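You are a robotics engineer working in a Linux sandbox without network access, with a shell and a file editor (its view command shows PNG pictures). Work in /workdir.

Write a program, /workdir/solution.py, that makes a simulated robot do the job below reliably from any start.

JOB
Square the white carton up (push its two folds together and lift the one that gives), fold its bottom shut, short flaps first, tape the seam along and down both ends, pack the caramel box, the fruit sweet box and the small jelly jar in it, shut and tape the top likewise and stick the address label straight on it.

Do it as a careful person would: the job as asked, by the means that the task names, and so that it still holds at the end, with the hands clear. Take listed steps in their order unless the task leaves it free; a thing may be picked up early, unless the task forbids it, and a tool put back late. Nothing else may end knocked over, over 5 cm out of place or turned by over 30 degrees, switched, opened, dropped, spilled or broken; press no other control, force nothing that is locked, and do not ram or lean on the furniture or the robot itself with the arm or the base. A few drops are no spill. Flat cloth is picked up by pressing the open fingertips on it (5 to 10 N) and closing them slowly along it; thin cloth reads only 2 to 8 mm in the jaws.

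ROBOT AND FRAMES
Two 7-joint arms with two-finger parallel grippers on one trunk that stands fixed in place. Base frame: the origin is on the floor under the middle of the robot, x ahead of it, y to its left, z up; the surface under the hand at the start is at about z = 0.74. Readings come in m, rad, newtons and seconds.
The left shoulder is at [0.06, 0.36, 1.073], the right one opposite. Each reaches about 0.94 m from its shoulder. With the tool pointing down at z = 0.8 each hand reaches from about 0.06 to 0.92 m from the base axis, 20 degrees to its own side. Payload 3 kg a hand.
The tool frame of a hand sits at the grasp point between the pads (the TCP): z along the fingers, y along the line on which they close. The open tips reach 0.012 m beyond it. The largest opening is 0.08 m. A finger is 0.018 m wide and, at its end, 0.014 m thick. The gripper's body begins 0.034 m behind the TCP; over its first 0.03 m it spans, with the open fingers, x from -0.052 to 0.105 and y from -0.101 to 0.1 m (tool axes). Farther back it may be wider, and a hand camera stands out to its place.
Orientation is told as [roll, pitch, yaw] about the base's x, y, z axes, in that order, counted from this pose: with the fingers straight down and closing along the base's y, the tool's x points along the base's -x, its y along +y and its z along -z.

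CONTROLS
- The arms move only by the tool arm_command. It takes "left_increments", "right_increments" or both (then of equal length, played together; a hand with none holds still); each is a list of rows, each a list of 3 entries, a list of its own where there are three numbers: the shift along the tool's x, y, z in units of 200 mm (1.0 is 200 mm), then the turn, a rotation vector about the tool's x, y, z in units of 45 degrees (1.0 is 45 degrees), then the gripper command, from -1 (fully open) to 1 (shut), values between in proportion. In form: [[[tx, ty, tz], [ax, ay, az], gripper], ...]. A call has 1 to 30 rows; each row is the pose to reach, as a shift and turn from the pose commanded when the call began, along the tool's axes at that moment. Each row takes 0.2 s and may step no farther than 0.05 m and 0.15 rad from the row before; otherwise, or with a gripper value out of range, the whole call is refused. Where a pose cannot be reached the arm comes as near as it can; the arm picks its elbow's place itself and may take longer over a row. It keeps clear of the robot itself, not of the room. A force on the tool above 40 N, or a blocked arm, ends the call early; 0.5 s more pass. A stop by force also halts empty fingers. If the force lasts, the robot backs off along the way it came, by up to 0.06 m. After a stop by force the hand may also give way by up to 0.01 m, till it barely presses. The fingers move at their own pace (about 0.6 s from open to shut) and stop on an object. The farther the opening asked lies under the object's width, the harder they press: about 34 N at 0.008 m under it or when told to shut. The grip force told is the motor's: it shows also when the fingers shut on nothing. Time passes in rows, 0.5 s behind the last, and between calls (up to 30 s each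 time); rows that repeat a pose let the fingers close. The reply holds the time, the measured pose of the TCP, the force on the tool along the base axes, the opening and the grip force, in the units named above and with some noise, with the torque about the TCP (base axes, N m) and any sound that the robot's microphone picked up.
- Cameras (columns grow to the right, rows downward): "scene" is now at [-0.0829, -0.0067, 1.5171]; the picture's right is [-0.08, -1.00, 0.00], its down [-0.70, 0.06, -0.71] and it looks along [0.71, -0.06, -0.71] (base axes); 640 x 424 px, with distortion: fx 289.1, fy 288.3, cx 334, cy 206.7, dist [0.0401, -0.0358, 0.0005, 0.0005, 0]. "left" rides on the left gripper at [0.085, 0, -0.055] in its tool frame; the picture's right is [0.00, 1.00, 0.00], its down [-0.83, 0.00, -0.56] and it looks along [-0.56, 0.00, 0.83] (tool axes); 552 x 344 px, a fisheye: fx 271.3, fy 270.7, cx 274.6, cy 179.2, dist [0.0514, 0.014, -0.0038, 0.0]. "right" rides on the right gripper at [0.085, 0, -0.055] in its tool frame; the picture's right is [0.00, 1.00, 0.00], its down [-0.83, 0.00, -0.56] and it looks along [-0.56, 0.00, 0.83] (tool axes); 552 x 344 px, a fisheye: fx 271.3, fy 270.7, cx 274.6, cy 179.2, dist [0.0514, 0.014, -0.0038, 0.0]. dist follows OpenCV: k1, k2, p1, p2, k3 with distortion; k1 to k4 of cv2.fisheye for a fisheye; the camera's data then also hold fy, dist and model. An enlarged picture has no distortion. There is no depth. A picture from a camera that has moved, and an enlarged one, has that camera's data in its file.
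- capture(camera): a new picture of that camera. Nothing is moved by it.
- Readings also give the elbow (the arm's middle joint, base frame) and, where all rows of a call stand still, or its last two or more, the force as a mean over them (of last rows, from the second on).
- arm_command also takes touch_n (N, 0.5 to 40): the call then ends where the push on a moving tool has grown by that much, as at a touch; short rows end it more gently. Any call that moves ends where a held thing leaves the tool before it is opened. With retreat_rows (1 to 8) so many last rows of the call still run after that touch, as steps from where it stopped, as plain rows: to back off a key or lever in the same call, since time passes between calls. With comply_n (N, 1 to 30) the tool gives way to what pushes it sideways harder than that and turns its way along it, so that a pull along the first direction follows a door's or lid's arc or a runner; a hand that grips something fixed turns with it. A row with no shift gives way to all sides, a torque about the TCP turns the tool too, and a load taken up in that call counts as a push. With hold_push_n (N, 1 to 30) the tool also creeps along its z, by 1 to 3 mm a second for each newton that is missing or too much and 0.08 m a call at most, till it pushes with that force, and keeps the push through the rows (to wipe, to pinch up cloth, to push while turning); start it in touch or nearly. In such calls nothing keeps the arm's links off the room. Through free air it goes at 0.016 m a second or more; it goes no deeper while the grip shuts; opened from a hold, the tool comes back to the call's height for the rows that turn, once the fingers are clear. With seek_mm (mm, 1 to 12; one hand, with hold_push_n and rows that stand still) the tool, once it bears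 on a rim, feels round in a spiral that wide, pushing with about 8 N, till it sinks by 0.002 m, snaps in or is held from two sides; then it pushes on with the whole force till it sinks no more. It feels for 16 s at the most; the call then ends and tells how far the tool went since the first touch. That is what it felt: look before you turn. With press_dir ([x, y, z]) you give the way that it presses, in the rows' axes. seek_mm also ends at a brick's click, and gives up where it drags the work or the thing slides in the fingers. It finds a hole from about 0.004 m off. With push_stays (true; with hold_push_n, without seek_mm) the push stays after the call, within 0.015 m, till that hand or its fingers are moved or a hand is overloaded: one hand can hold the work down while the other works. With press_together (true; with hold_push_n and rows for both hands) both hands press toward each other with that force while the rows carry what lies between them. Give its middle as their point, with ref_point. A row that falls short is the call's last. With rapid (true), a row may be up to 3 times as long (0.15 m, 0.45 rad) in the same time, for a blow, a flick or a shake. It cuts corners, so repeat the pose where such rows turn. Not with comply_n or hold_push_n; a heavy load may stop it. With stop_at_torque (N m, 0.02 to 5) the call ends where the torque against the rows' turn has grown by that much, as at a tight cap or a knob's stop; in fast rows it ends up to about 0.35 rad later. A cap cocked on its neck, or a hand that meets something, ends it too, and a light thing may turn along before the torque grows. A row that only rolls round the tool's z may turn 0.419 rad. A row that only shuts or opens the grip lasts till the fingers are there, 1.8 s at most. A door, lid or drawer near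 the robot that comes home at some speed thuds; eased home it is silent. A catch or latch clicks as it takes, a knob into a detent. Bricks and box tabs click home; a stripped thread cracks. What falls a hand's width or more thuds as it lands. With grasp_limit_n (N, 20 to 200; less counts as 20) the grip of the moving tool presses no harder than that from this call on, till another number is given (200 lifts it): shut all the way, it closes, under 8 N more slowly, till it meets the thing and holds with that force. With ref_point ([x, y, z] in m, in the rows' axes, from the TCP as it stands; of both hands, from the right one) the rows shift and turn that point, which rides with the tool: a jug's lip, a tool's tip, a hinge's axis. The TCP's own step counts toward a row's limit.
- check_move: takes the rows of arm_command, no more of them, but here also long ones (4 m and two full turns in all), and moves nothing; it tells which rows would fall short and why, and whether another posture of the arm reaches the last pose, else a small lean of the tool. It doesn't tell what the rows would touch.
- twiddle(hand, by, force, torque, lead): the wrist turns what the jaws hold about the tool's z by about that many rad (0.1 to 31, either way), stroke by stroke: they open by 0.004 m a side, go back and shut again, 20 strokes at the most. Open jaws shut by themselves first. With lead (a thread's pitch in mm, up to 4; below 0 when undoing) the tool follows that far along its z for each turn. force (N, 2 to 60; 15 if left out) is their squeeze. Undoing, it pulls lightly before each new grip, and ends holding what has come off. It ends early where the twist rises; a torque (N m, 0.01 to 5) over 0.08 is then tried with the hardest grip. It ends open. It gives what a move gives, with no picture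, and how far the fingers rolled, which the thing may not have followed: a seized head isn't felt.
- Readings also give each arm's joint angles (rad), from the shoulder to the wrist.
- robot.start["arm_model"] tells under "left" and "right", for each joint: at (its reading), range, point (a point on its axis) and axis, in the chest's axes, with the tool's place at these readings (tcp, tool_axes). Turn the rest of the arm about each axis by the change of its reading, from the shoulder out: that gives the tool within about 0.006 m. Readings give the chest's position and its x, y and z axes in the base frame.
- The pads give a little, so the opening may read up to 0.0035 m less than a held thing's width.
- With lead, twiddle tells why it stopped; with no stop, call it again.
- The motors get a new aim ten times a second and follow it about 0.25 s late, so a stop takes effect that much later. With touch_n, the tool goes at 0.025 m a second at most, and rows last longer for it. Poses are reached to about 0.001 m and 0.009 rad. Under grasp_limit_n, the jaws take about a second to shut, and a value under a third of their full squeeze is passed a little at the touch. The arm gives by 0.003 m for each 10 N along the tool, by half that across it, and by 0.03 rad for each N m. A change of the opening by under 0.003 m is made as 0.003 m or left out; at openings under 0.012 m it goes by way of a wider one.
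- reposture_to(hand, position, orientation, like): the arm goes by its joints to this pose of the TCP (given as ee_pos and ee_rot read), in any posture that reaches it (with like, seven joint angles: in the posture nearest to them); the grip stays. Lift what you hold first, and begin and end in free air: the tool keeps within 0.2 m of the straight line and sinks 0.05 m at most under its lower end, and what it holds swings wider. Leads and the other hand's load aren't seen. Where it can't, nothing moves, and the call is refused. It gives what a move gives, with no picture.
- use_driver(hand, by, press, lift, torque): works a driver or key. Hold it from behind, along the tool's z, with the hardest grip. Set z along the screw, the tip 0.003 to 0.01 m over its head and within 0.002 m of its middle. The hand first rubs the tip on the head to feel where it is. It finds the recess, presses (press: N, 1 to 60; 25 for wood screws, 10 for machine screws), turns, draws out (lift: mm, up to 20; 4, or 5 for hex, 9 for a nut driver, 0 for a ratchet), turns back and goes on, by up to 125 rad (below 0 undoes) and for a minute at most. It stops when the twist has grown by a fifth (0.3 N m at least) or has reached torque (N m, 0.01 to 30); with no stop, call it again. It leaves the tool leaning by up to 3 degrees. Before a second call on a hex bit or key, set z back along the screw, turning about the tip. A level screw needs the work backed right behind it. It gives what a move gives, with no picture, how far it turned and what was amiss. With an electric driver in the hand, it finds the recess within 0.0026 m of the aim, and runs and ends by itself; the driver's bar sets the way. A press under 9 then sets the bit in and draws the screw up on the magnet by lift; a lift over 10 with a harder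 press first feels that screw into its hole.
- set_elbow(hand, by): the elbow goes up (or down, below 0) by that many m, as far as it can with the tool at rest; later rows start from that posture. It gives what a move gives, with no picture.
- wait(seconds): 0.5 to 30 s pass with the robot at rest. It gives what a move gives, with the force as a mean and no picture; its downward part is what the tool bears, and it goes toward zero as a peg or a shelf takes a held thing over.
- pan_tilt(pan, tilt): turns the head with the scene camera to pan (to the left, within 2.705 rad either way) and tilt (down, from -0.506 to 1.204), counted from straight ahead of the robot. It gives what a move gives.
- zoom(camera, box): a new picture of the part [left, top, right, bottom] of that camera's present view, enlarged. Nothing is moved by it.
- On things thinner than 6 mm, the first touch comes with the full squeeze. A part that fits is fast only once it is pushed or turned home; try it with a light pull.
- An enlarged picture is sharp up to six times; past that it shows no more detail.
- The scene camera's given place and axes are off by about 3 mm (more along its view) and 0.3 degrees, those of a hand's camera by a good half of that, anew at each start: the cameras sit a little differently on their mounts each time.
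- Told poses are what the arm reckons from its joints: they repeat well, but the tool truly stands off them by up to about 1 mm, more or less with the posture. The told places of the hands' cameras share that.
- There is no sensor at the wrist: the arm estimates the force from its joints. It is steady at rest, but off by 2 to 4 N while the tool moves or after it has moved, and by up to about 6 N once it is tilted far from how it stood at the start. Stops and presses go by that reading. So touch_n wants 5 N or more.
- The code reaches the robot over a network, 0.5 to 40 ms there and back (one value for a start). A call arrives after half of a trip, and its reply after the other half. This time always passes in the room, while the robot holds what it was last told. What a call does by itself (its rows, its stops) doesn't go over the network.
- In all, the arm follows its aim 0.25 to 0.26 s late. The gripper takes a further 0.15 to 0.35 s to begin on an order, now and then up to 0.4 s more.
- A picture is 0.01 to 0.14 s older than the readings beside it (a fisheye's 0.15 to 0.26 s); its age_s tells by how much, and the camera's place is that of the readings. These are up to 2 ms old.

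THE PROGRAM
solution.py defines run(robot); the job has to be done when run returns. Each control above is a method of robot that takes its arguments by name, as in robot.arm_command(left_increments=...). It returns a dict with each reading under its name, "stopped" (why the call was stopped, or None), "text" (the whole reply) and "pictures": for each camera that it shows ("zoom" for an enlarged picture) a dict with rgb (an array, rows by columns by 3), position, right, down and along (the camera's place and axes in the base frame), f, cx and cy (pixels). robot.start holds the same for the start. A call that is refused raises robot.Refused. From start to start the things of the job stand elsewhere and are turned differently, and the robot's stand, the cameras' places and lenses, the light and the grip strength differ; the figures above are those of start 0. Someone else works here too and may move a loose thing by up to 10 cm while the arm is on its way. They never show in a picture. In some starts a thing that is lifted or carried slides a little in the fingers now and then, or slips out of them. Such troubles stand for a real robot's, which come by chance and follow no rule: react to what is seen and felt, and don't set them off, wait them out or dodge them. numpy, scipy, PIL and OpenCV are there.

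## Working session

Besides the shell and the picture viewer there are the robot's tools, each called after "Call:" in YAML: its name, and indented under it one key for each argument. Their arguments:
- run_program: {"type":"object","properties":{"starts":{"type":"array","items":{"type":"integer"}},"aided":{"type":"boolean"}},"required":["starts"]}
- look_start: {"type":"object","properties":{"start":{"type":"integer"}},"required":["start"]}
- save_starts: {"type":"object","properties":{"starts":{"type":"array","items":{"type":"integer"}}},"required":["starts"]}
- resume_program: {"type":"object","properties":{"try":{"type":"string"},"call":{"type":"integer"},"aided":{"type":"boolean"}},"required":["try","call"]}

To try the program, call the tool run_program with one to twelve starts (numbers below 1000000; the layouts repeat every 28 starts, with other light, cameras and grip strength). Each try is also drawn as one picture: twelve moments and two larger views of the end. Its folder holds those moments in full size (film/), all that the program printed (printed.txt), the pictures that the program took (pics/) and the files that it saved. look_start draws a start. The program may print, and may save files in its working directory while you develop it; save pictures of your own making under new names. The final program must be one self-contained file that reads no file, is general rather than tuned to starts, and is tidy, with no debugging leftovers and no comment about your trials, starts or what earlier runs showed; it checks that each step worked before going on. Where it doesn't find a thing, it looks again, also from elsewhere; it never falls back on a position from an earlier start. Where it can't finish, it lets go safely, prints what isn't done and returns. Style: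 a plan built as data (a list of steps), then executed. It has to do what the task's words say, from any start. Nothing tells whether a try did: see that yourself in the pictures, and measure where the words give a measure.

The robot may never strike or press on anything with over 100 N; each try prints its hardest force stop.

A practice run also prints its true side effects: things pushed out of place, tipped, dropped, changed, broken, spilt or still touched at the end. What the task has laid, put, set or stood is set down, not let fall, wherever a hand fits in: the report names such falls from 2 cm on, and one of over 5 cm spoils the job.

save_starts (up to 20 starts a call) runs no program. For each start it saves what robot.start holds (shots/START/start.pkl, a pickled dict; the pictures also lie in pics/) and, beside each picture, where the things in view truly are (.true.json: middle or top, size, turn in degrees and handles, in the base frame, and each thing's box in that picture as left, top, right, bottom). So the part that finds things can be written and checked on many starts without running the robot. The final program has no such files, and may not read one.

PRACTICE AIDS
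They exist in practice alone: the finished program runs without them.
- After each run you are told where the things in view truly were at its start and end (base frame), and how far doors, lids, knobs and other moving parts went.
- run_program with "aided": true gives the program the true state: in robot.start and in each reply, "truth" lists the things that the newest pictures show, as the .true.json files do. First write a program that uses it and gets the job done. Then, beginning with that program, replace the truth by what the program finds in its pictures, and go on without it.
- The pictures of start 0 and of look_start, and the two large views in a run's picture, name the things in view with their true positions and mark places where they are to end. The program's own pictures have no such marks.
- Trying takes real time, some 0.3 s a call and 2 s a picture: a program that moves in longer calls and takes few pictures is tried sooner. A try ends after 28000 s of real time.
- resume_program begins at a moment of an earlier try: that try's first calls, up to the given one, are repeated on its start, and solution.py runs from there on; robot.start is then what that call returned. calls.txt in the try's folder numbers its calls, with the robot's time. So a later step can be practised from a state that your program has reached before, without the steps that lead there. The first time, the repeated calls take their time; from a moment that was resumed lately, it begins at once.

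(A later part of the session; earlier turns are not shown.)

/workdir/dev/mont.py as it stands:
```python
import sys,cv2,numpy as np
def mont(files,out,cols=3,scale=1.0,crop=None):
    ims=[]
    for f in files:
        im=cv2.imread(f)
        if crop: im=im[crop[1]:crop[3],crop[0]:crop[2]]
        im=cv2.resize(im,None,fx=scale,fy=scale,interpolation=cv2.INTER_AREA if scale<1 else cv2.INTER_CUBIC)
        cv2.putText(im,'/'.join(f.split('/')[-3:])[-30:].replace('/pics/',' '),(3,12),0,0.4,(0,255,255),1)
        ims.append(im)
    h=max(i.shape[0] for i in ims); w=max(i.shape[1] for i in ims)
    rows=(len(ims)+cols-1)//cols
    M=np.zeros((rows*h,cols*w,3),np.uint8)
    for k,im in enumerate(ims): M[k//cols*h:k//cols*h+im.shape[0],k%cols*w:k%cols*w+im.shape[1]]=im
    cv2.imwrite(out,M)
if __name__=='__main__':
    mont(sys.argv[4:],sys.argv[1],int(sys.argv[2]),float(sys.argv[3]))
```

View /workdir/view/m.png

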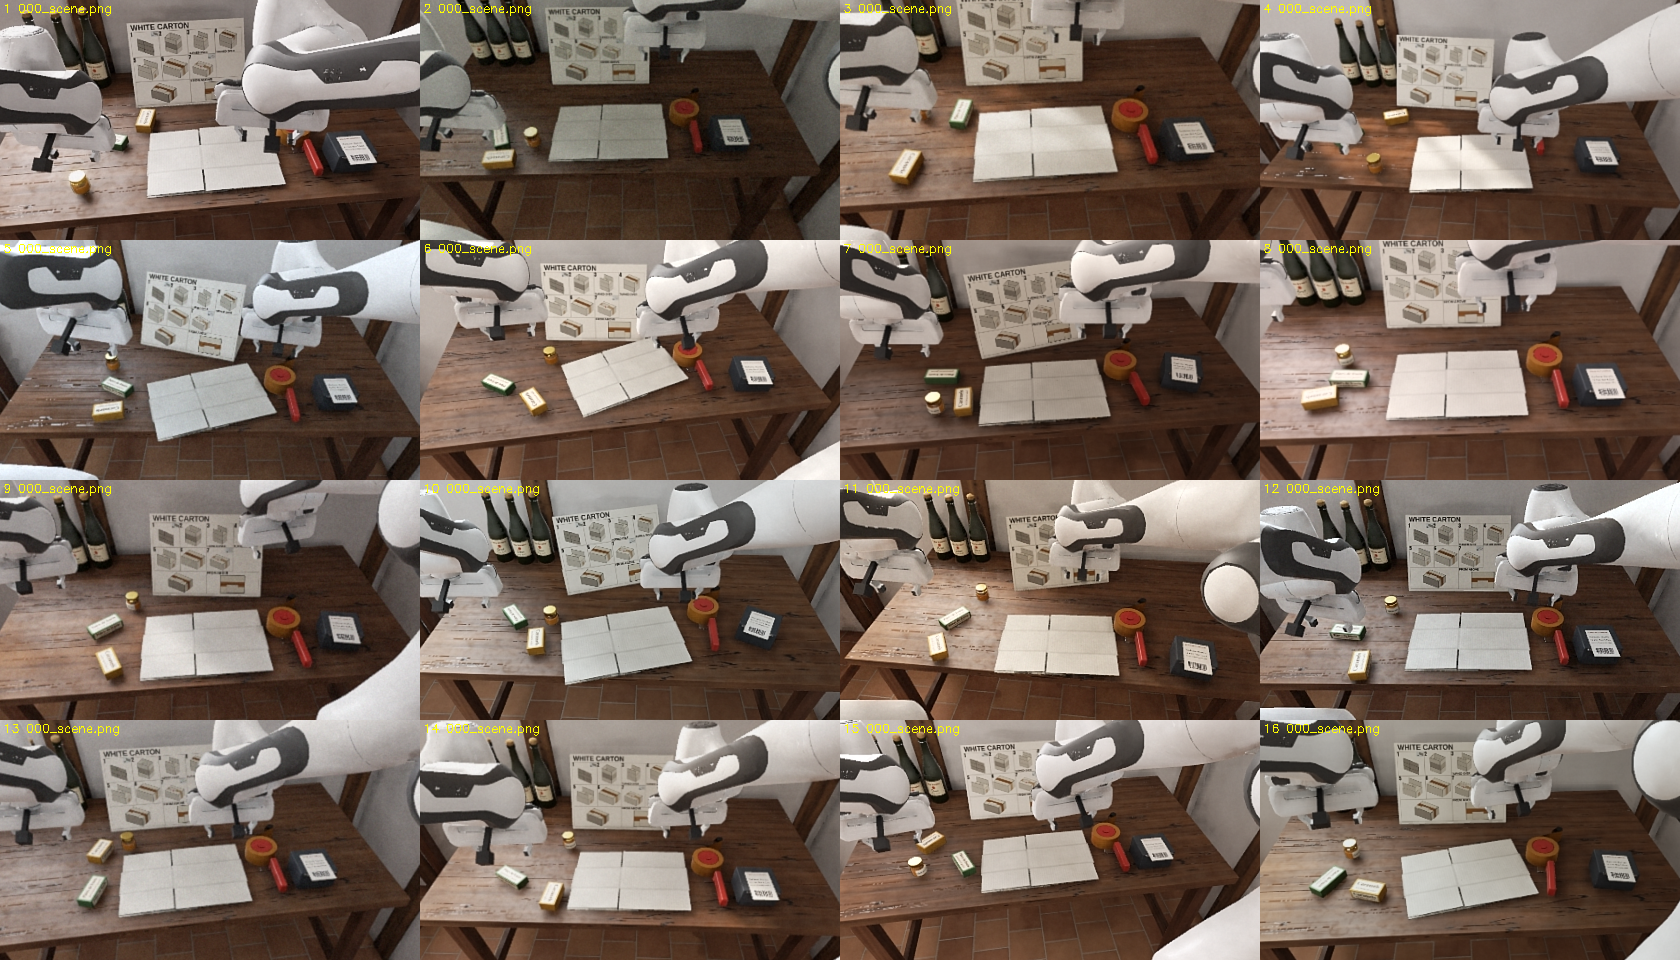

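```bash
cd /workdir; cat > dev/base.py <<'E'
import numpy as np, cv2, time, os
from scipy.spatial.transform import Rotation as Rot, Slerp
R0 = np.diag([-1.0, 1.0, -1.0])
def rpy2R(r): return Rot.from_euler('xyz', r).as_matrix() @ R0
def R2rpy(R): return Rot.from_matrix(R @ R0).as_euler('xyz')
def Rx(a): return Rot.from_euler('x', a, degrees=True).as_matrix()
def Ry(a): return Rot.from_euler('y', a, degrees=True).as_matrix()
def Rz(a): return Rot.from_euler('z', a, degrees=True).as_matrix()
def A(*a): return np.array(a, float)
class Bot:
    def __init__(s, robot):
        s.r = robot; s.last = robot.start
        s.p = {}; s.R = {}; s.g = {}
        for h in ('left', 'right'):
            s.sync(h); s.g[h] = s.last[h + '_grip_width']
    def sync(s, h):
        s.p[h] = np.array(s.last[h + '_ee_pos']); s.R[h] = rpy2R(s.last[h + '_ee_rot'])
    def meas(s, h): return np.array(s.last[h + '_ee_pos']), rpy2R(s.last[h + '_ee_rot'])
    def row(s, h, p, R, g):
        t = s.R[h].T @ (p - s.p[h]) / 0.2
        a = Rot.from_matrix(s.R[h].T @ R).as_rotvec() / (np.pi / 4)
        return [t.tolist(), a.tolist(), float(np.clip(1 - g / 0.04, -1, 1))]
    def path(s, **kw):
        P = {h: kw.pop(h) for h in ('left', 'right') if h in kw}
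        n = max(len(v) for v in P.values())
        for h in P: P[h] = P[h] + [P[h][-1]] * (n - len(P[h]))
        for i in range(0, n, 30):
            a = {h + '_increments': [s.row(h, *w) for w in P[h][i:i + 30]] for h in P}
            s.last = s.r.arm_command(**a, **kw)
            for h in P:
                s.p[h], s.R[h], s.g[h] = P[h][i:i + 30][-1]
            if s.last['stopped']:
                print('STOP', s.last['stopped'])
                for h in P: s.sync(h)
                break
        return s.last
    def line(s, h, p=None, R=None, g=None, step=0.04, ang=0.13, frm=None):
        p0, R0_, g0 = frm or (s.p[h], s.R[h], s.g[h])
        p = p0 if p is None else np.array(p, float); R = R0_ if R is None else R; g = g0 if g is None else g
        rv = Rot.from_matrix(R0_.T @ R).as_rotvec()
        n = int(max(1, np.ceil(np.linalg.norm(p - p0) / step), np.ceil(np.linalg.norm(rv) / ang)))
        return [(p0 + (p - p0) * k / n, R0_ @ Rot.from_rotvec(rv * k / n).as_matrix(), g) for k in range(1, n + 1)]
    def go(s, h, p=None, R=None, g=None, step=0.04, **kw):
        return s.path(**{h: s.line(h, p, R, g, step)}, **kw)
def truth(rep): return {t['name']: t for t in rep.get('truth', [])}
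E
cat > dev/e1.py <<'E'
def run(robot):
    b = Bot(robot)
    print(os.getcwd(), os.path.exists('/workdir/dev/base.py'), [m for m in dir(robot) if m[0] != '_'])
    r = b.path(left=b.line('left', [0.4, 0.55, 1.05]), right=b.line('right', [0.4, -0.55, 1.05]))
    print(r['text']); print(r.keys(), r['pictures'].keys())
    r = robot.capture(camera='scene'); print(r['text'], r.keys())
    r = robot.zoom(camera='scene', box=[240, 80, 380, 180]); print(r['text'])
    print({k: v for k, v in r['pictures']['zoom'].items() if k != 'rgb'}, r['pictures']['zoom']['rgb'].shape)
    r = robot.zoom(camera='scene', box=[250, 90, 320, 140])
    r = robot.zoom(camera='scene', box=[300, 85, 370, 135])
    r = robot.zoom(camera='scene', box=[255, 125, 325, 175])
    r = robot.zoom(camera='scene', box=[300, 120, 370, 170])
    r = robot.zoom(camera='scene', box=[370, 155, 480, 235])
    r = robot.zoom(camera='scene', box=[260, 160, 410, 260])
    b.go('right', [0.68, -0.33, 0.95])
    r = robot.capture(camera='right')
    r = robot.zoom(camera='right', box=[130, 60, 420, 240])
    b.go('right', [0.72, -0.48, 0.92])
    r = robot.capture(camera='right')
E
cat dev/base.py dev/e1.py > solution.py
```

```text
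(no output)
```

Call:
run_program:
  starts: [0]
  aided: true

```text
start 0: the program ran to its end; ended at 9 s after 14 calls; force stops 0; side effects: none; picture: runs/004_start0/film.png
truly, at the start (base frame, m): white carton middle [0.647, 0.03, 0.742], turned -77.0 degrees; caramel box middle [0.574, 0.294, 0.757], turned -132.0 degrees; white carton inside top [0.601, 0.019, 0.828], turned -77.0 degrees; fruit sweet box middle [0.681, 0.316, 0.755], turned -108.0 degrees; small jelly jar middle [0.833, 0.338, 0.769], turned -159.0 degrees; address label middle [0.706, -0.485, 0.815], turned -97.0 degrees; white carton back bottom flap middle [0.59, -0.157, 0.752], turned to 0.0 degrees (shut 90.0, open 0.0); white carton back wall middle [0.684, -0.136, 0.752], turned to 178.0 degrees (shut 90.0, open 0.0); red tape gun middle [0.697, -0.328, 0.769], turned 4.0 degrees; white carton back top flap middle [0.778, -0.115, 0.752], turned to 0.0 degrees (shut 90.0, open 0.0); white carton front bottom flap middle [0.553, 0.009, 0.742], turned to 0.0 degrees (shut 90.0, open 0.0); white carton left bottom flap middle [0.549, 0.044, 0.749], turned to 0.0 degrees (shut 90.0, open 0.0); white carton left wall middle [0.639, 0.064, 0.749], turned to 2.0 degrees (shut 90.0, open 0.0); white carton front top flap middle [0.741, 0.051, 0.742], turned to 0.0 degrees (shut 90.0, open 0.0); white carton left top flap middle [0.729, 0.084, 0.749], turned to 0.0 degrees (shut 90.0, open 0.0); label feeder middle [0.732, -0.488, 0.777], turned -97.0 degrees
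truly, at the end (base frame, m): white carton middle [0.647, 0.03, 0.742], turned -77.0 degrees; caramel box middle [0.574, 0.294, 0.757], turned -132.0 degrees; white carton inside top [0.601, 0.019, 0.828], turned -77.0 degrees; fruit sweet box middle [0.681, 0.316, 0.755], turned -108.0 degrees; small jelly jar middle [0.833, 0.338, 0.769], turned -159.0 degrees; address label middle [0.706, -0.485, 0.815], turned -97.0 degrees; label feeder middle [0.732, -0.488, 0.777], turned -97.0 degrees; red tape gun middle [0.697, -0.328, 0.769], turned 4.0 degrees; white carton right wall middle [0.692, -0.17, 0.745], turned to 2.0 degrees (shut 90.0, open 0.0); white carton right bottom flap middle [0.602, -0.191, 0.745], turned to -0.0 degrees (shut 90.0, open 0.0); white carton right top flap middle [0.782, -0.15, 0.745], turned to -0.0 degrees (shut 90.0, open 0.0); white carton back wall middle [0.684, -0.136, 0.752], turned to 178.0 degrees (shut 90.0, open 0.0); white carton back bottom flap middle [0.59, -0.157, 0.752], turned to 0.0 degrees (shut 90.0, open 0.0); white carton back top flap middle [0.778, -0.115, 0.752], turned to 0.0 degrees (shut 90.0, open 0.0)
truly, parts that move: white carton back bottom flap turns from 90 (shut) to 0 (open) degrees: 0 at the start, 0 to 0 on the way, 0 at the end; white carton back wall turns from 90 (shut) to 0 (open) degrees: 178 at the start, 178 to 178 on the way, 178 at the end; white carton back top flap turns from 90 (shut) to 0 (open) degrees: 0 at the start, 0 to 0 on the way, 0 at the end; white carton front bottom flap turns from 90 (shut) to 0 (open) degrees: 0 at the start, 0 to 0 on the way, 0 at the end; white carton left bottom flap turns from 90 (shut) to 0 (open) degrees: 0 at the start, 0 to 0 on the way,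 0 at the end; white carton left wall turns from 90 (shut) to 0 (open) degrees: 2 at the start, 2 to 2 on the way, 2 at the end; white carton front top flap turns from 90 (shut) to 0 (open) degrees: 0 at the start, 0 to 0 on the way, 0 at the end; white carton left top flap turns from 90 (shut) to 0 (open) degrees: 0 at the start, 0 to 0 on the way, 0 at the end
/workdir/runs/004_start0 True ['Refused', 'start']
time: 3.5
left_ee_pos: [0.3997, 0.5497, 1.0498]
left_ee_rot: [0.0, -0.002, 0.0]
left_ft_force: [-0.9, -0.3, -1.8]
left_torque: [0.19, -0.15, -0.16]
left_grip_width: 0.0799
left_grasp_force: 0.0
left_joint angles: [-0.194, -0.485, -0.304, 2.597, -0.164, 1.016, -0.375]
left_elbow: [-0.0209, 0.369, 1.3891]
right_ee_pos: [0.4001, -0.5491, 1.0506]
right_ee_rot: [0.0, 0.0, 0.002]
right_ft_force: [1.2, 0.8, -0.9]
right_torque: [0.03, 0.28, -0.03]
right_grip_width: 0.0799
right_grasp_force: 0.1
right_joint angles: [-0.138, -0.494, -0.353, 2.594, -0.194, 1.025, -0.351]
right_elbow: [-0.025, -0.3769, 1.3882]
left joints allow a turn about the tool's z of: [4.014, -3.491]
right joints allow a turn about the tool's z of: [2.618, -4.014]
chest position: [0.0, 0.0, 1.0732]
chest axes: [[1.0, 0.0, 0.0], [0.0, 1.0, 0.0], [0.0, 0.0, 1.0]]
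head pan, tilt: [-0.082, 0.785]
dict_keys(['stopped', 'text', 'time', 'left_ee_pos', 'left_ee_rot', 'left_ft_force', 'left_torque', 'left_grip_width', 'left_grasp_force', 'left_joint angles', 'left_elbow', 'right_ee_pos', 'right_ee_rot', 'right_ft_force', 'right_torque', 'right_grip_width', 'right_grasp_force', 'right_joint angles', 'right_elbow', "left joints allow a turn about the tool's z of", "right joints allow a turn about the tool's z of", 'chest position', 'chest axes', 'head pan, tilt', 'truth', 'pictures']) dict_keys([])
taken dict_keys(['stopped', 'text', 'taken', 'truth', 'pictures'])
4.24 times; it has an f, cx and cy of its own
{'position': array([-0.083 , -0.0067,  1.5171]), 'right': array([-0.0818, -0.9966,  0.    ]), 'down': array([-0.7042,  0.0578, -0.7077]), 'along': array([ 0.7053, -0.0579, -0.7066]), 'f': 1225.8, 'cx': 421.1, 'cy': 535.3, 'age_s': 0.031} (422, 640, 3)
```

```bash
cd /workdir; ls -R runs/004_start0 | head -60; cat runs/004_start0/calls.txt
```

```text
runs/004_start0:
calls.txt
film
film.png
pics
printed.txt
solution.py

runs/004_start0/film:
00_0s.png
01_0s.png
02_4s.png
03_4s.png
04_4s.png
05_4s.png
06_9s.png
07_9s.png
08_9s.png
09_9s.png
10_9s.png
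11_9s.png

runs/004_start0/pics:
000_left.json
000_left.png
000_right.json
000_right.png
000_scene.json
000_scene.png
002_scene.json
002_scene.png
003_zoom.json
003_zoom.png
004_zoom.json
004_zoom.png
005_zoom.json
005_zoom.png
006_zoom.json
006_zoom.png
007_zoom.json
007_zoom.png
008_zoom.json
008_zoom.png
009_zoom.json
009_zoom.png
011_right.json
011_right.png
012_zoom.json
012_zoom.png
015_right.json
015_right.png
1 3.5 s arm_command
2 3.5 s capture
3 3.5 s zoom
4 3.6 s zoom
5 3.6 s zoom
6 3.6 s zoom
7 3.7 s zoom
8 3.7 s zoom
9 3.7 s zoom
10 6.4 s arm_command
11 6.4 s capture
12 6.5 s zoom
13 8.6 s arm_command
14 8.6 s capture
```

```bash
cd /workdir; P=runs/004_start0/pics; python3 dev/mont.py view/m.png 2 1.3 $P/003_zoom.png $P/004_zoom.png $P/005_zoom.png $P/006_zoom.png;  python3 dev/mont.py view/m2.png 3 1 $P/007_zoom.png $P/008_zoom.png $P/009_zoom.png $P/011_right.png $P/012_zoom.png $P/015_right.png
```

```text
(no output)
```

View /workdir/view/m.png

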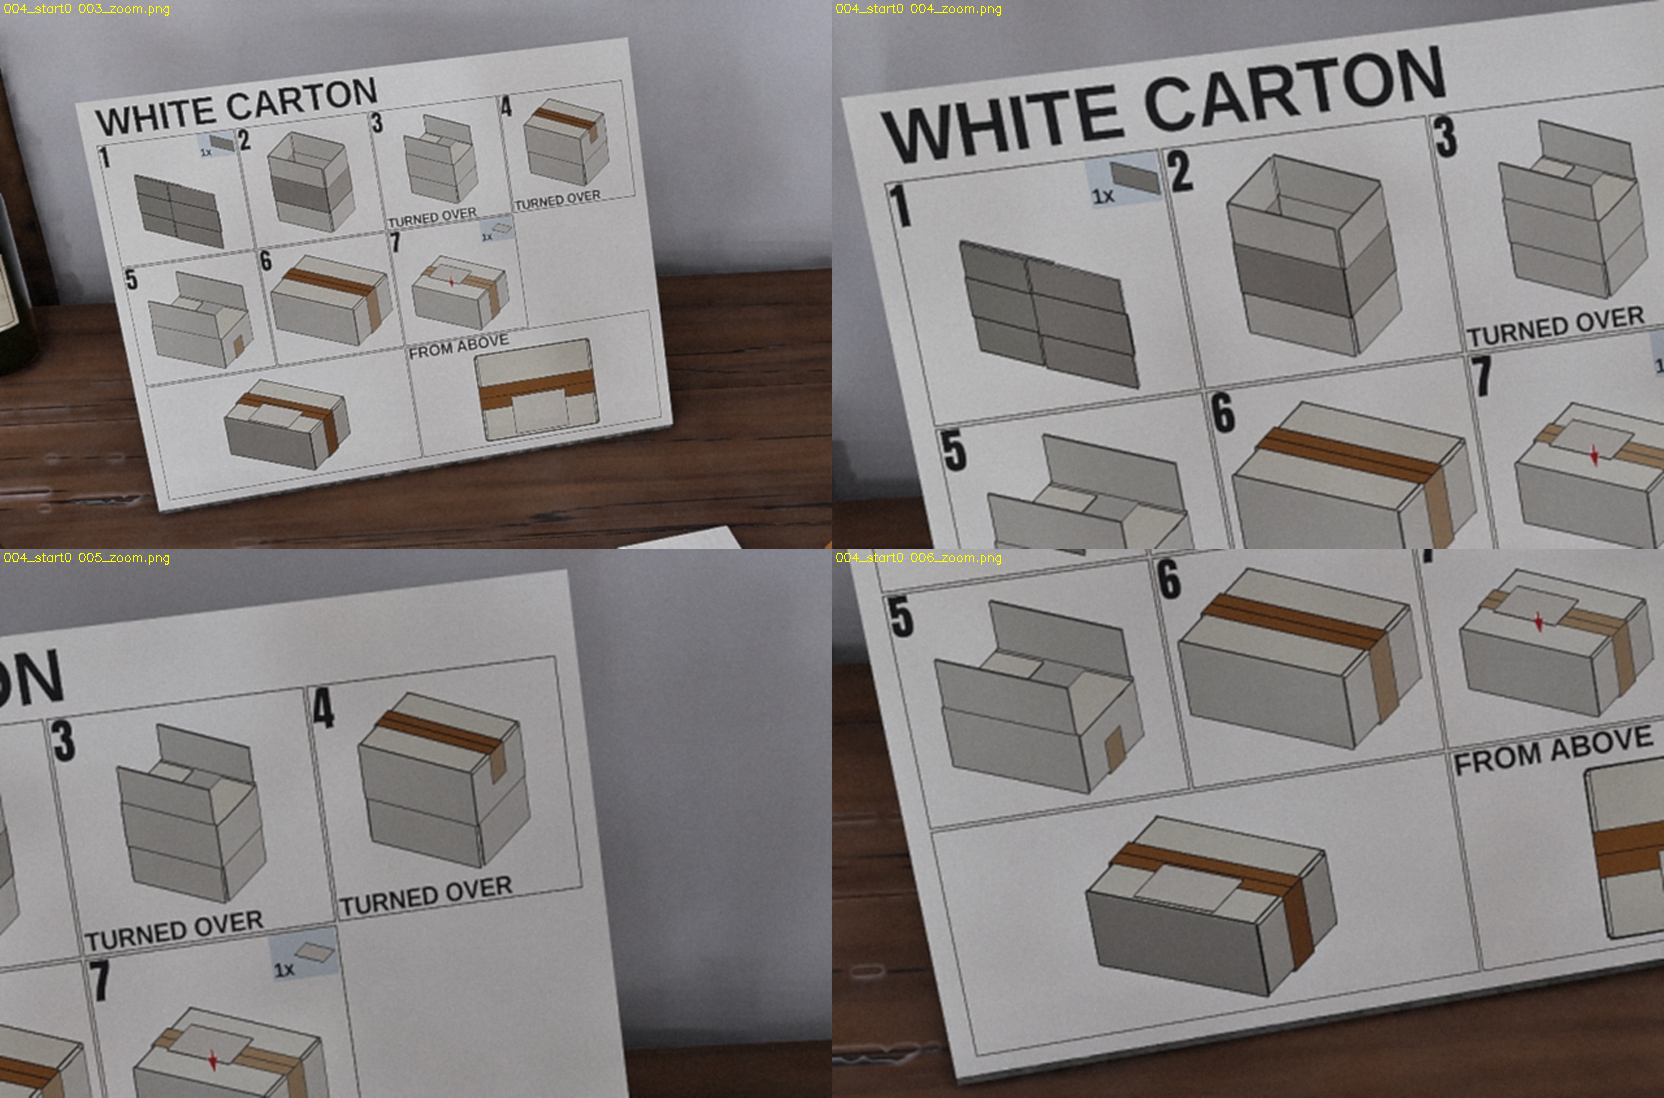

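View /workdir/view/m2.png

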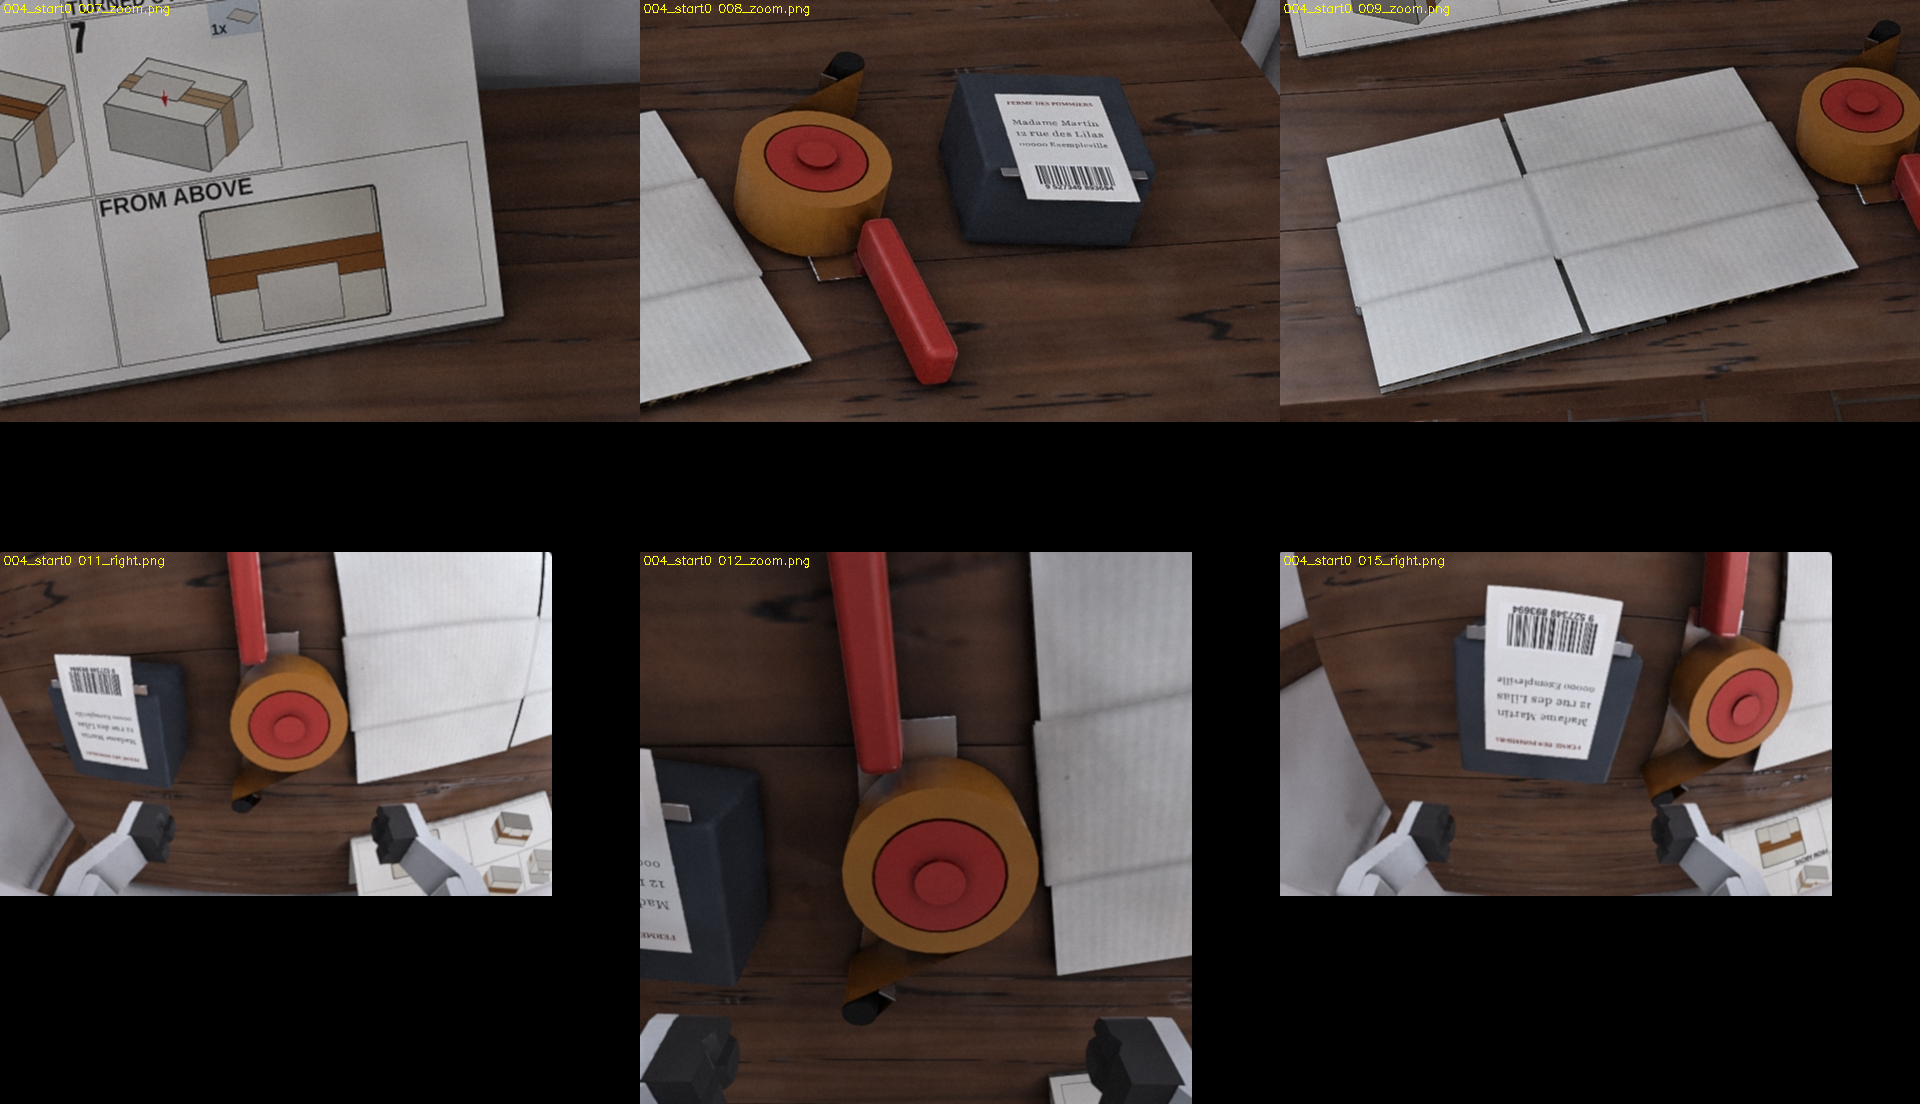

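View /workdir/runs/004_start0/film.png

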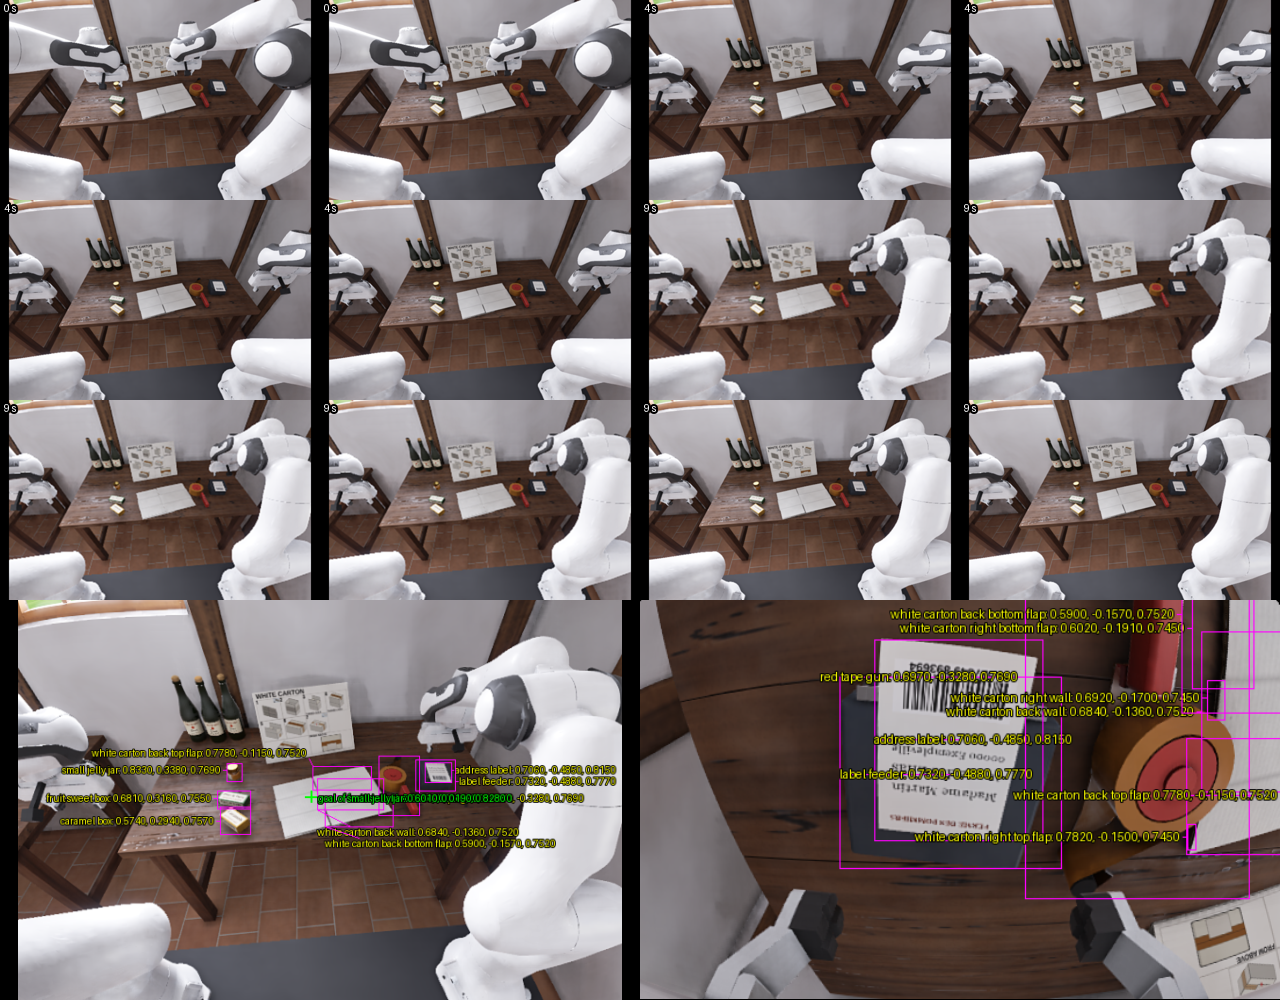

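```bash
cd /workdir; cat >> dev/base.py <<'E'
def project(pic, P):
    P = np.atleast_2d(np.array(P, float)) - pic['position']
    x, y, z = P @ pic['right'], P @ pic['down'], P @ pic['along']
    d = pic.get('dist'); fy = pic.get('fy', pic['f'])
    if pic.get('model') == 'fisheye':
        r = np.hypot(x, y) + 1e-12; th = np.arctan2(r, z)
        k = th * (1 + d[0] * th**2 + d[1] * th**4 + d[2] * th**6 + d[3] * th**8) / r
        a, b = x * k, y * k
    else:
        a, b = x / z, y / z
        if d is not None:
            r2 = a * a + b * b; k = 1 + d[0] * r2 + d[1] * r2**2 + d[4] * r2**3
            a, b = a * k + 2 * d[2] * a * b + d[3] * (r2 + 2 * a * a), b * k + d[2] * (r2 + 2 * b * b) + 2 * d[3] * a * b
    return np.stack([pic['cx'] + pic['f'] * a, pic['cy'] + fy * b], -1)
def rays(pic, px):
    px = np.atleast_2d(np.array(px, float)); d = pic.get('dist'); fy = pic.get('fy', pic['f'])
    a, b = (px[:, 0] - pic['cx']) / pic['f'], (px[:, 1] - pic['cy']) / fy
    if pic.get('model') == 'fisheye':
        r = np.hypot(a, b) + 1e-12; th = r.copy()
        for _ in range(12): th = r / (1 + d[0] * th**2 + d[1] * th**4 + d[2] * th**6 + d[3] * th**8)
        v = np.stack([a / r * np.sin(th), b / r * np.sin(th), np.cos(th)], -1)
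    else:
        if d is not None:
            n = cv2.undistortPoints(np.stack([a, b], -1)[:, None], np.eye(3), np.array(d, float))[:, 0]; a, b = n[:, 0], n[:, 1]
        v = np.stack([a, b, np.ones_like(a)], -1)
    v = v @ np.array([pic['right'], pic['down'], pic['along']])
    return v / np.linalg.norm(v, axis=1, keepdims=True)
def onz(pic, px, z):
    v = rays(pic, px); p = np.array(pic['position'])
    return p + v * ((z - p[2]) / v[:, 2])[:, None]
def camof(b, cam):
    pic = {k: v for k, v in b.cams[cam].items() if k != 'rgb'}
    if cam != 'scene':
        p, R = b.meas(cam)
        pic['position'] = p + R @ A(0.085, 0, -0.055); pic['right'] = R @ A(0, 1, 0)
        pic['down'] = R @ A(-0.8266, 0, -0.5628); pic['along'] = R @ A(-0.5628, 0, 0.8266)
    return pic
def zoomat(b, cam, P, rad):
    pic = camof(b, cam); c = project(pic, P)[0]
    h = pic['f'] * rad / np.linalg.norm(np.array(P) - pic['position'])
    W, H = (640, 424) if cam == 'scene' else (552, 344)
    box = [max(0, c[0] - h * 1.5), max(0, c[1] - h), min(W, c[0] + h * 1.5), min(H, c[1] + h)]
    return b.r.zoom(camera=cam, box=[int(round(v)) for v in box])
def lookpose(P, d, dist, right=None):
    """tool pose whose camera looks along d at P"""
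    d = np.array(d, float); d /= np.linalg.norm(d)
    r = np.array(right if right is not None else np.cross(A(0, 0, 1), d), float); r -= d * (r @ d); r /= np.linalg.norm(r)
    dn = np.cross(d, r)
    R = np.stack([r, dn, d], 1) @ np.array([[0, 1, 0], [-0.8266, 0, -0.5628], [-0.5628, 0, 0.8266]])
    return np.array(P) - d * dist - R @ A(0.085, 0, -0.055), R
E
cat > dev/e1.py <<'E'
def run(robot):
    b = Bot(robot); b.cams = dict(robot.start['pictures'])
    T = truth(robot.start)
    r = b.path(left=b.line('left', [0.5, 0.3, 1.0]), right=b.line('right', [0.6, -0.35, 1.0]))
    P = A(0.83, -0.345, 0.77)
    for d, right, dist in [([0.0, 0, -1], [0, 1, 0], 0.2), ([0, -0.8, -0.6], None, 0.22), ([0, 0.8, -0.6], None, 0.22), ([0.6, 0.5, -0.6], None, 0.22), ([-0.6, 0.0, -0.8], [0, 1, 0], 0.2), ([-0.7, 0.5, -0.6], [0.5, 0.7, 0], 0.2)]:
        if right is None: right = -np.cross(A(0, 0, 1), d)
        p, R = lookpose(P, d, dist, right)
        print(p, R[:, 2], R2rpy(R))
        if p[2] < 0.83: print('low'); 
        try:
            b.last = robot.reposture_to(hand='right', position=p.tolist(), orientation=R2rpy(R).tolist())
        except robot.Refused as e:
            print(e); continue
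        b.sync('right')
        zoomat(b, 'right', P, 0.06)
        zoomat(b, 'scene', p, 0.16)
        b.go('right', b.p['right'] + A(-0.03, 0, 0.1))
E
cat dev/base.py dev/e1.py > solution.py
```

```text
(no output)
```

Call:
run_program:
  starts: [0]

```text
start 0: the program ran to its end; ended at 5 s after 10 calls; force stops 1, the hardest at 95 N; side effects: none; picture: runs/005_start0/film.png
truly, at the start (base frame, m): white carton middle [0.647, 0.03, 0.742], turned -77.0 degrees; caramel box middle [0.574, 0.294, 0.757], turned -132.0 degrees; white carton inside top [0.601, 0.019, 0.828], turned -77.0 degrees; fruit sweet box middle [0.681, 0.316, 0.755], turned -108.0 degrees; small jelly jar middle [0.833, 0.338, 0.769], turned -159.0 degrees; address label middle [0.706, -0.485, 0.815], turned -97.0 degrees; white carton back bottom flap middle [0.59, -0.157, 0.752], turned to 0.0 degrees (shut 90.0, open 0.0); white carton back wall middle [0.684, -0.136, 0.752], turned to 178.0 degrees (shut 90.0, open 0.0); red tape gun middle [0.697, -0.328, 0.769], turned 4.0 degrees; white carton back top flap middle [0.778, -0.115, 0.752], turned to 0.0 degrees (shut 90.0, open 0.0); white carton front bottom flap middle [0.553, 0.009, 0.742], turned to 0.0 degrees (shut 90.0, open 0.0); white carton left bottom flap middle [0.549, 0.044, 0.749], turned to 0.0 degrees (shut 90.0, open 0.0); white carton left wall middle [0.639, 0.064, 0.749], turned to 2.0 degrees (shut 90.0, open 0.0); white carton front top flap middle [0.741, 0.051, 0.742], turned to 0.0 degrees (shut 90.0, open 0.0); white carton left top flap middle [0.729, 0.084, 0.749], turned to 0.0 degrees (shut 90.0, open 0.0); label feeder middle [0.732, -0.488, 0.777], turned -97.0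 degrees
truly, at the end (base frame, m): white carton middle [0.647, 0.03, 0.742], turned -77.0 degrees; caramel box middle [0.574, 0.294, 0.757], turned -132.0 degrees; white carton inside top [0.601, 0.019, 0.828], turned -77.0 degrees; fruit sweet box middle [0.681, 0.316, 0.755], turned -108.0 degrees; small jelly jar middle [0.833, 0.338, 0.769], turned -159.0 degrees; address label middle [0.706, -0.485, 0.815], turned -97.0 degrees; red tape gun middle [0.7, -0.338, 0.769], turned -4.0 degrees; white carton right bottom flap middle [0.602, -0.191, 0.745], turned to -0.0 degrees (shut 90.0, open 0.0); white carton back bottom flap middle [0.59, -0.157, 0.752], turned to 0.0 degrees (shut 90.0, open 0.0); label feeder middle [0.732, -0.488, 0.777], turned -97.0 degrees; white carton back wall middle [0.684, -0.136, 0.752], turned to 178.0 degrees (shut 90.0, open 0.0); white carton back top flap middle [0.778, -0.115, 0.752], turned to 0.0 degrees (shut 90.0, open 0.0); white carton left bottom flap middle [0.549, 0.044, 0.749], turned to 0.0 degrees (shut 90.0, open 0.0); white carton left wall middle [0.639, 0.064, 0.749], turned to 2.0 degrees (shut 90.0, open 0.0); white carton front bottom flap middle [0.553, 0.009, 0.742], turned to 0.0 degrees (shut 90.0, open 0.0); white carton left top flap middle [0.729, 0.084, 0.749], turned to 0.0 degrees (shut 90.0, open 0.0)
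truly, parts that move: white carton back bottom flap turns from 90 (shut) to 0 (open) degrees: 0 at the start, 0 to 0 on the way, 0 at the end; white carton back wall turns from 90 (shut) to 0 (open) degrees: 178 at the start, 178 to 178 on the way, 178 at the end; white carton back top flap turns from 90 (shut) to 0 (open) degrees: 0 at the start, 0 to 0 on the way, 0 at the end; white carton front bottom flap turns from 90 (shut) to 0 (open) degrees: 0 at the start, 0 to 0 on the way, 0 at the end; white carton left bottom flap turns from 90 (shut) to 0 (open) degrees: 0 at the start, 0 to 0 on the way, 0 at the end; white carton left wall turns from 90 (shut) to 0 (open) degrees: 2 at the start, 2 to 2 on the way, 2 at the end; white carton front top flap turns from 90 (shut) to 0 (open) degrees: 0 at the start, 0 to 0 on the way, 0 at the end; white carton left top flap turns from 90 (shut) to 0 (open) degrees: 0 at the start, 0 to 0 on the way, 0 at the end
[ 0.869307 -0.345     0.876699] [-0.5628  0.     -0.8266] [0.         0.59776543 0.        ]
it found no way there; nothing moved
[ 0.83      -0.2200566  0.8145738] [ 0.      -0.99896 -0.04572] [0.         1.52506064 1.57079633]
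low
it found no way there; nothing moved
[ 0.83      -0.4699434  0.8145738] [ 0.       0.99896 -0.04572] [ 0.          1.52506064 -1.57079633]
low
it found no way there; nothing moved
[ 0.73441807 -0.42465161  0.81601513] [ 0.76696504  0.63913753 -0.05726466] [ 5.55111512e-15  1.51350065e+00 -2.44685438e+00]
low
[ 0.925465 -0.345     0.831775] [-0.9462  0.     -0.3236] [0.         1.24126654 0.        ]
it found no way there; nothing moved
[ 0.9195116  -0.40893685  0.79880052] [-0.81368642  0.58120459 -0.01127101] [ 1.70974346e-14  1.55952514e+00 -6.20249486e-01]
low
it found no way there; nothing moved
```

```bash
cd /workdir; cat > dev/e1.py <<'E'
def run(robot):
    b = Bot(robot); b.cams = dict(robot.start['pictures'])
    r = b.path(left=b.line('left', [0.5, 0.4, 1.0]), right=b.line('right', [0.6, -0.35, 1.0]))
    P = A(0.83, -0.345, 0.77)
    zoomat(b, 'scene', b.p['left'] + A(0, 0, 0.08), 0.14)
    for yaw, p in [(-90, (0.81, -0.44, 0.88)), (0, (0.82, -0.35, 0.88)), (90, (0.81, -0.22, 0.86)), (180, (0.81, -0.34, 0.86))]:
        b.go('right', [0.8, -0.35, 0.92], Rz(yaw - (1 if yaw == 180 else 0)) @ R0)
        r = b.go('right', p); print(r['right_ee_pos'], r['right_ee_rot'], r['right_joint angles'])
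        zoomat(b, 'right', P, 0.055)
        zoomat(b, 'right', A(0.72, -0.335, 0.77), 0.12)
        if yaw in (-90, 180): zoomat(b, 'scene', b.p['right'] + A(0, 0, 0.08), 0.14)
        b.go('right', [0.8, -0.35, 0.92])
E
cat dev/base.py dev/e1.py > solution.py
```

```text
(no output)
```

Call:
run_program:
  starts: [0]

```text
start 0: the program ran to its end; ended at 25 s after 24 calls; force stops 0; side effects: none; picture: runs/006_start0/film.png
truly, at the start (base frame, m): white carton middle [0.647, 0.03, 0.742], turned -77.0 degrees; caramel box middle [0.574, 0.294, 0.757], turned -132.0 degrees; white carton inside top [0.601, 0.019, 0.828], turned -77.0 degrees; fruit sweet box middle [0.681, 0.316, 0.755], turned -108.0 degrees; small jelly jar middle [0.833, 0.338, 0.769], turned -159.0 degrees; address label middle [0.706, -0.485, 0.815], turned -97.0 degrees; white carton back bottom flap middle [0.59, -0.157, 0.752], turned to 0.0 degrees (shut 90.0, open 0.0); white carton back wall middle [0.684, -0.136, 0.752], turned to 178.0 degrees (shut 90.0, open 0.0); red tape gun middle [0.697, -0.328, 0.769], turned 4.0 degrees; white carton back top flap middle [0.778, -0.115, 0.752], turned to 0.0 degrees (shut 90.0, open 0.0); white carton front bottom flap middle [0.553, 0.009, 0.742], turned to 0.0 degrees (shut 90.0, open 0.0); white carton left bottom flap middle [0.549, 0.044, 0.749], turned to 0.0 degrees (shut 90.0, open 0.0); white carton left wall middle [0.639, 0.064, 0.749], turned to 2.0 degrees (shut 90.0, open 0.0); white carton front top flap middle [0.741, 0.051, 0.742], turned to 0.0 degrees (shut 90.0, open 0.0); white carton left top flap middle [0.729, 0.084, 0.749], turned to 0.0 degrees (shut 90.0, open 0.0); label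 feeder middle [0.732, -0.488, 0.777], turned -97.0 degrees
truly, at the end (base frame, m): white carton middle [0.647, 0.03, 0.742], turned -77.0 degrees; caramel box middle [0.574, 0.294, 0.757], turned -132.0 degrees; white carton inside top [0.601, 0.019, 0.828], turned -77.0 degrees; fruit sweet box middle [0.681, 0.316, 0.755], turned -108.0 degrees; small jelly jar middle [0.833, 0.338, 0.769], turned -159.0 degrees; address label middle [0.706, -0.485, 0.815], turned -97.0 degrees; red tape gun middle [0.697, -0.328, 0.769], turned 4.0 degrees; label feeder middle [0.732, -0.488, 0.777], turned -97.0 degrees; white carton right top flap middle [0.782, -0.15, 0.745], turned to -0.0 degrees (shut 90.0, open 0.0); white carton right wall middle [0.692, -0.17, 0.745], turned to 2.0 degrees (shut 90.0, open 0.0); white carton back top flap middle [0.778, -0.115, 0.752], turned to 0.0 degrees (shut 90.0, open 0.0); white carton back wall middle [0.684, -0.136, 0.752], turned to 178.0 degrees (shut 90.0, open 0.0); white carton right bottom flap middle [0.602, -0.191, 0.745], turned to -0.0 degrees (shut 90.0, open 0.0); white carton back bottom flap middle [0.59, -0.157, 0.752], turned to 0.0 degrees (shut 90.0, open 0.0); white carton left bottom flap middle [0.549, 0.044, 0.749], turned to 0.0 degrees (shut 90.0, open 0.0); white carton left wall middle [0.639, 0.064, 0.749], turned to 2.0 degrees (shut 90.0, open 0.0)
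truly, parts that move: white carton back bottom flap turns from 90 (shut) to 0 (open) degrees: 0 at the start, 0 to 0 on the way, 0 at the end; white carton back wall turns from 90 (shut) to 0 (open) degrees: 178 at the start, 178 to 178 on the way, 178 at the end; white carton back top flap turns from 90 (shut) to 0 (open) degrees: 0 at the start, 0 to 0 on the way, 0 at the end; white carton front bottom flap turns from 90 (shut) to 0 (open) degrees: 0 at the start, 0 to 0 on the way, 0 at the end; white carton left bottom flap turns from 90 (shut) to 0 (open) degrees: 0 at the start, 0 to 0 on the way, 0 at the end; white carton left wall turns from 90 (shut) to 0 (open) degrees: 2 at the start, 2 to 2 on the way, 2 at the end; white carton front top flap turns from 90 (shut) to 0 (open) degrees: 0 at the start, 0 to 0 on the way, 0 at the end; white carton left top flap turns from 90 (shut) to 0 (open) degrees: 0 at the start, 0 to 0 on the way, 0 at the end
[0.8104, -0.4395, 0.8805] [0.002, 0.0, -1.569] [0.045, 0.883, -0.222, 1.237, 0.201, 1.04, 1.37]
[0.8199, -0.3497, 0.8802] [-0.003, 0.0, 0.0] [-0.012, 0.895, 0.04, 1.197, -0.04, 1.051, 0.033]
[0.8103, -0.2207, 0.8601] [-0.004, 0.0, 1.569] [-0.01, 0.958, 0.298, 1.175, -0.281, 1.044, -1.26]
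[0.8094, -0.3408, 0.8601] [0.002, 0.002, 3.121] [-0.323, 0.956, 0.515, 1.262, -0.485, 1.044, -2.869]
```

```bash
cd /workdir; P=$(ls -d runs/* | tail -1); python3 dev/mont.py view/m.png 4 0.85 $P/pics/*zoom.png
```

```text
(no output)
```

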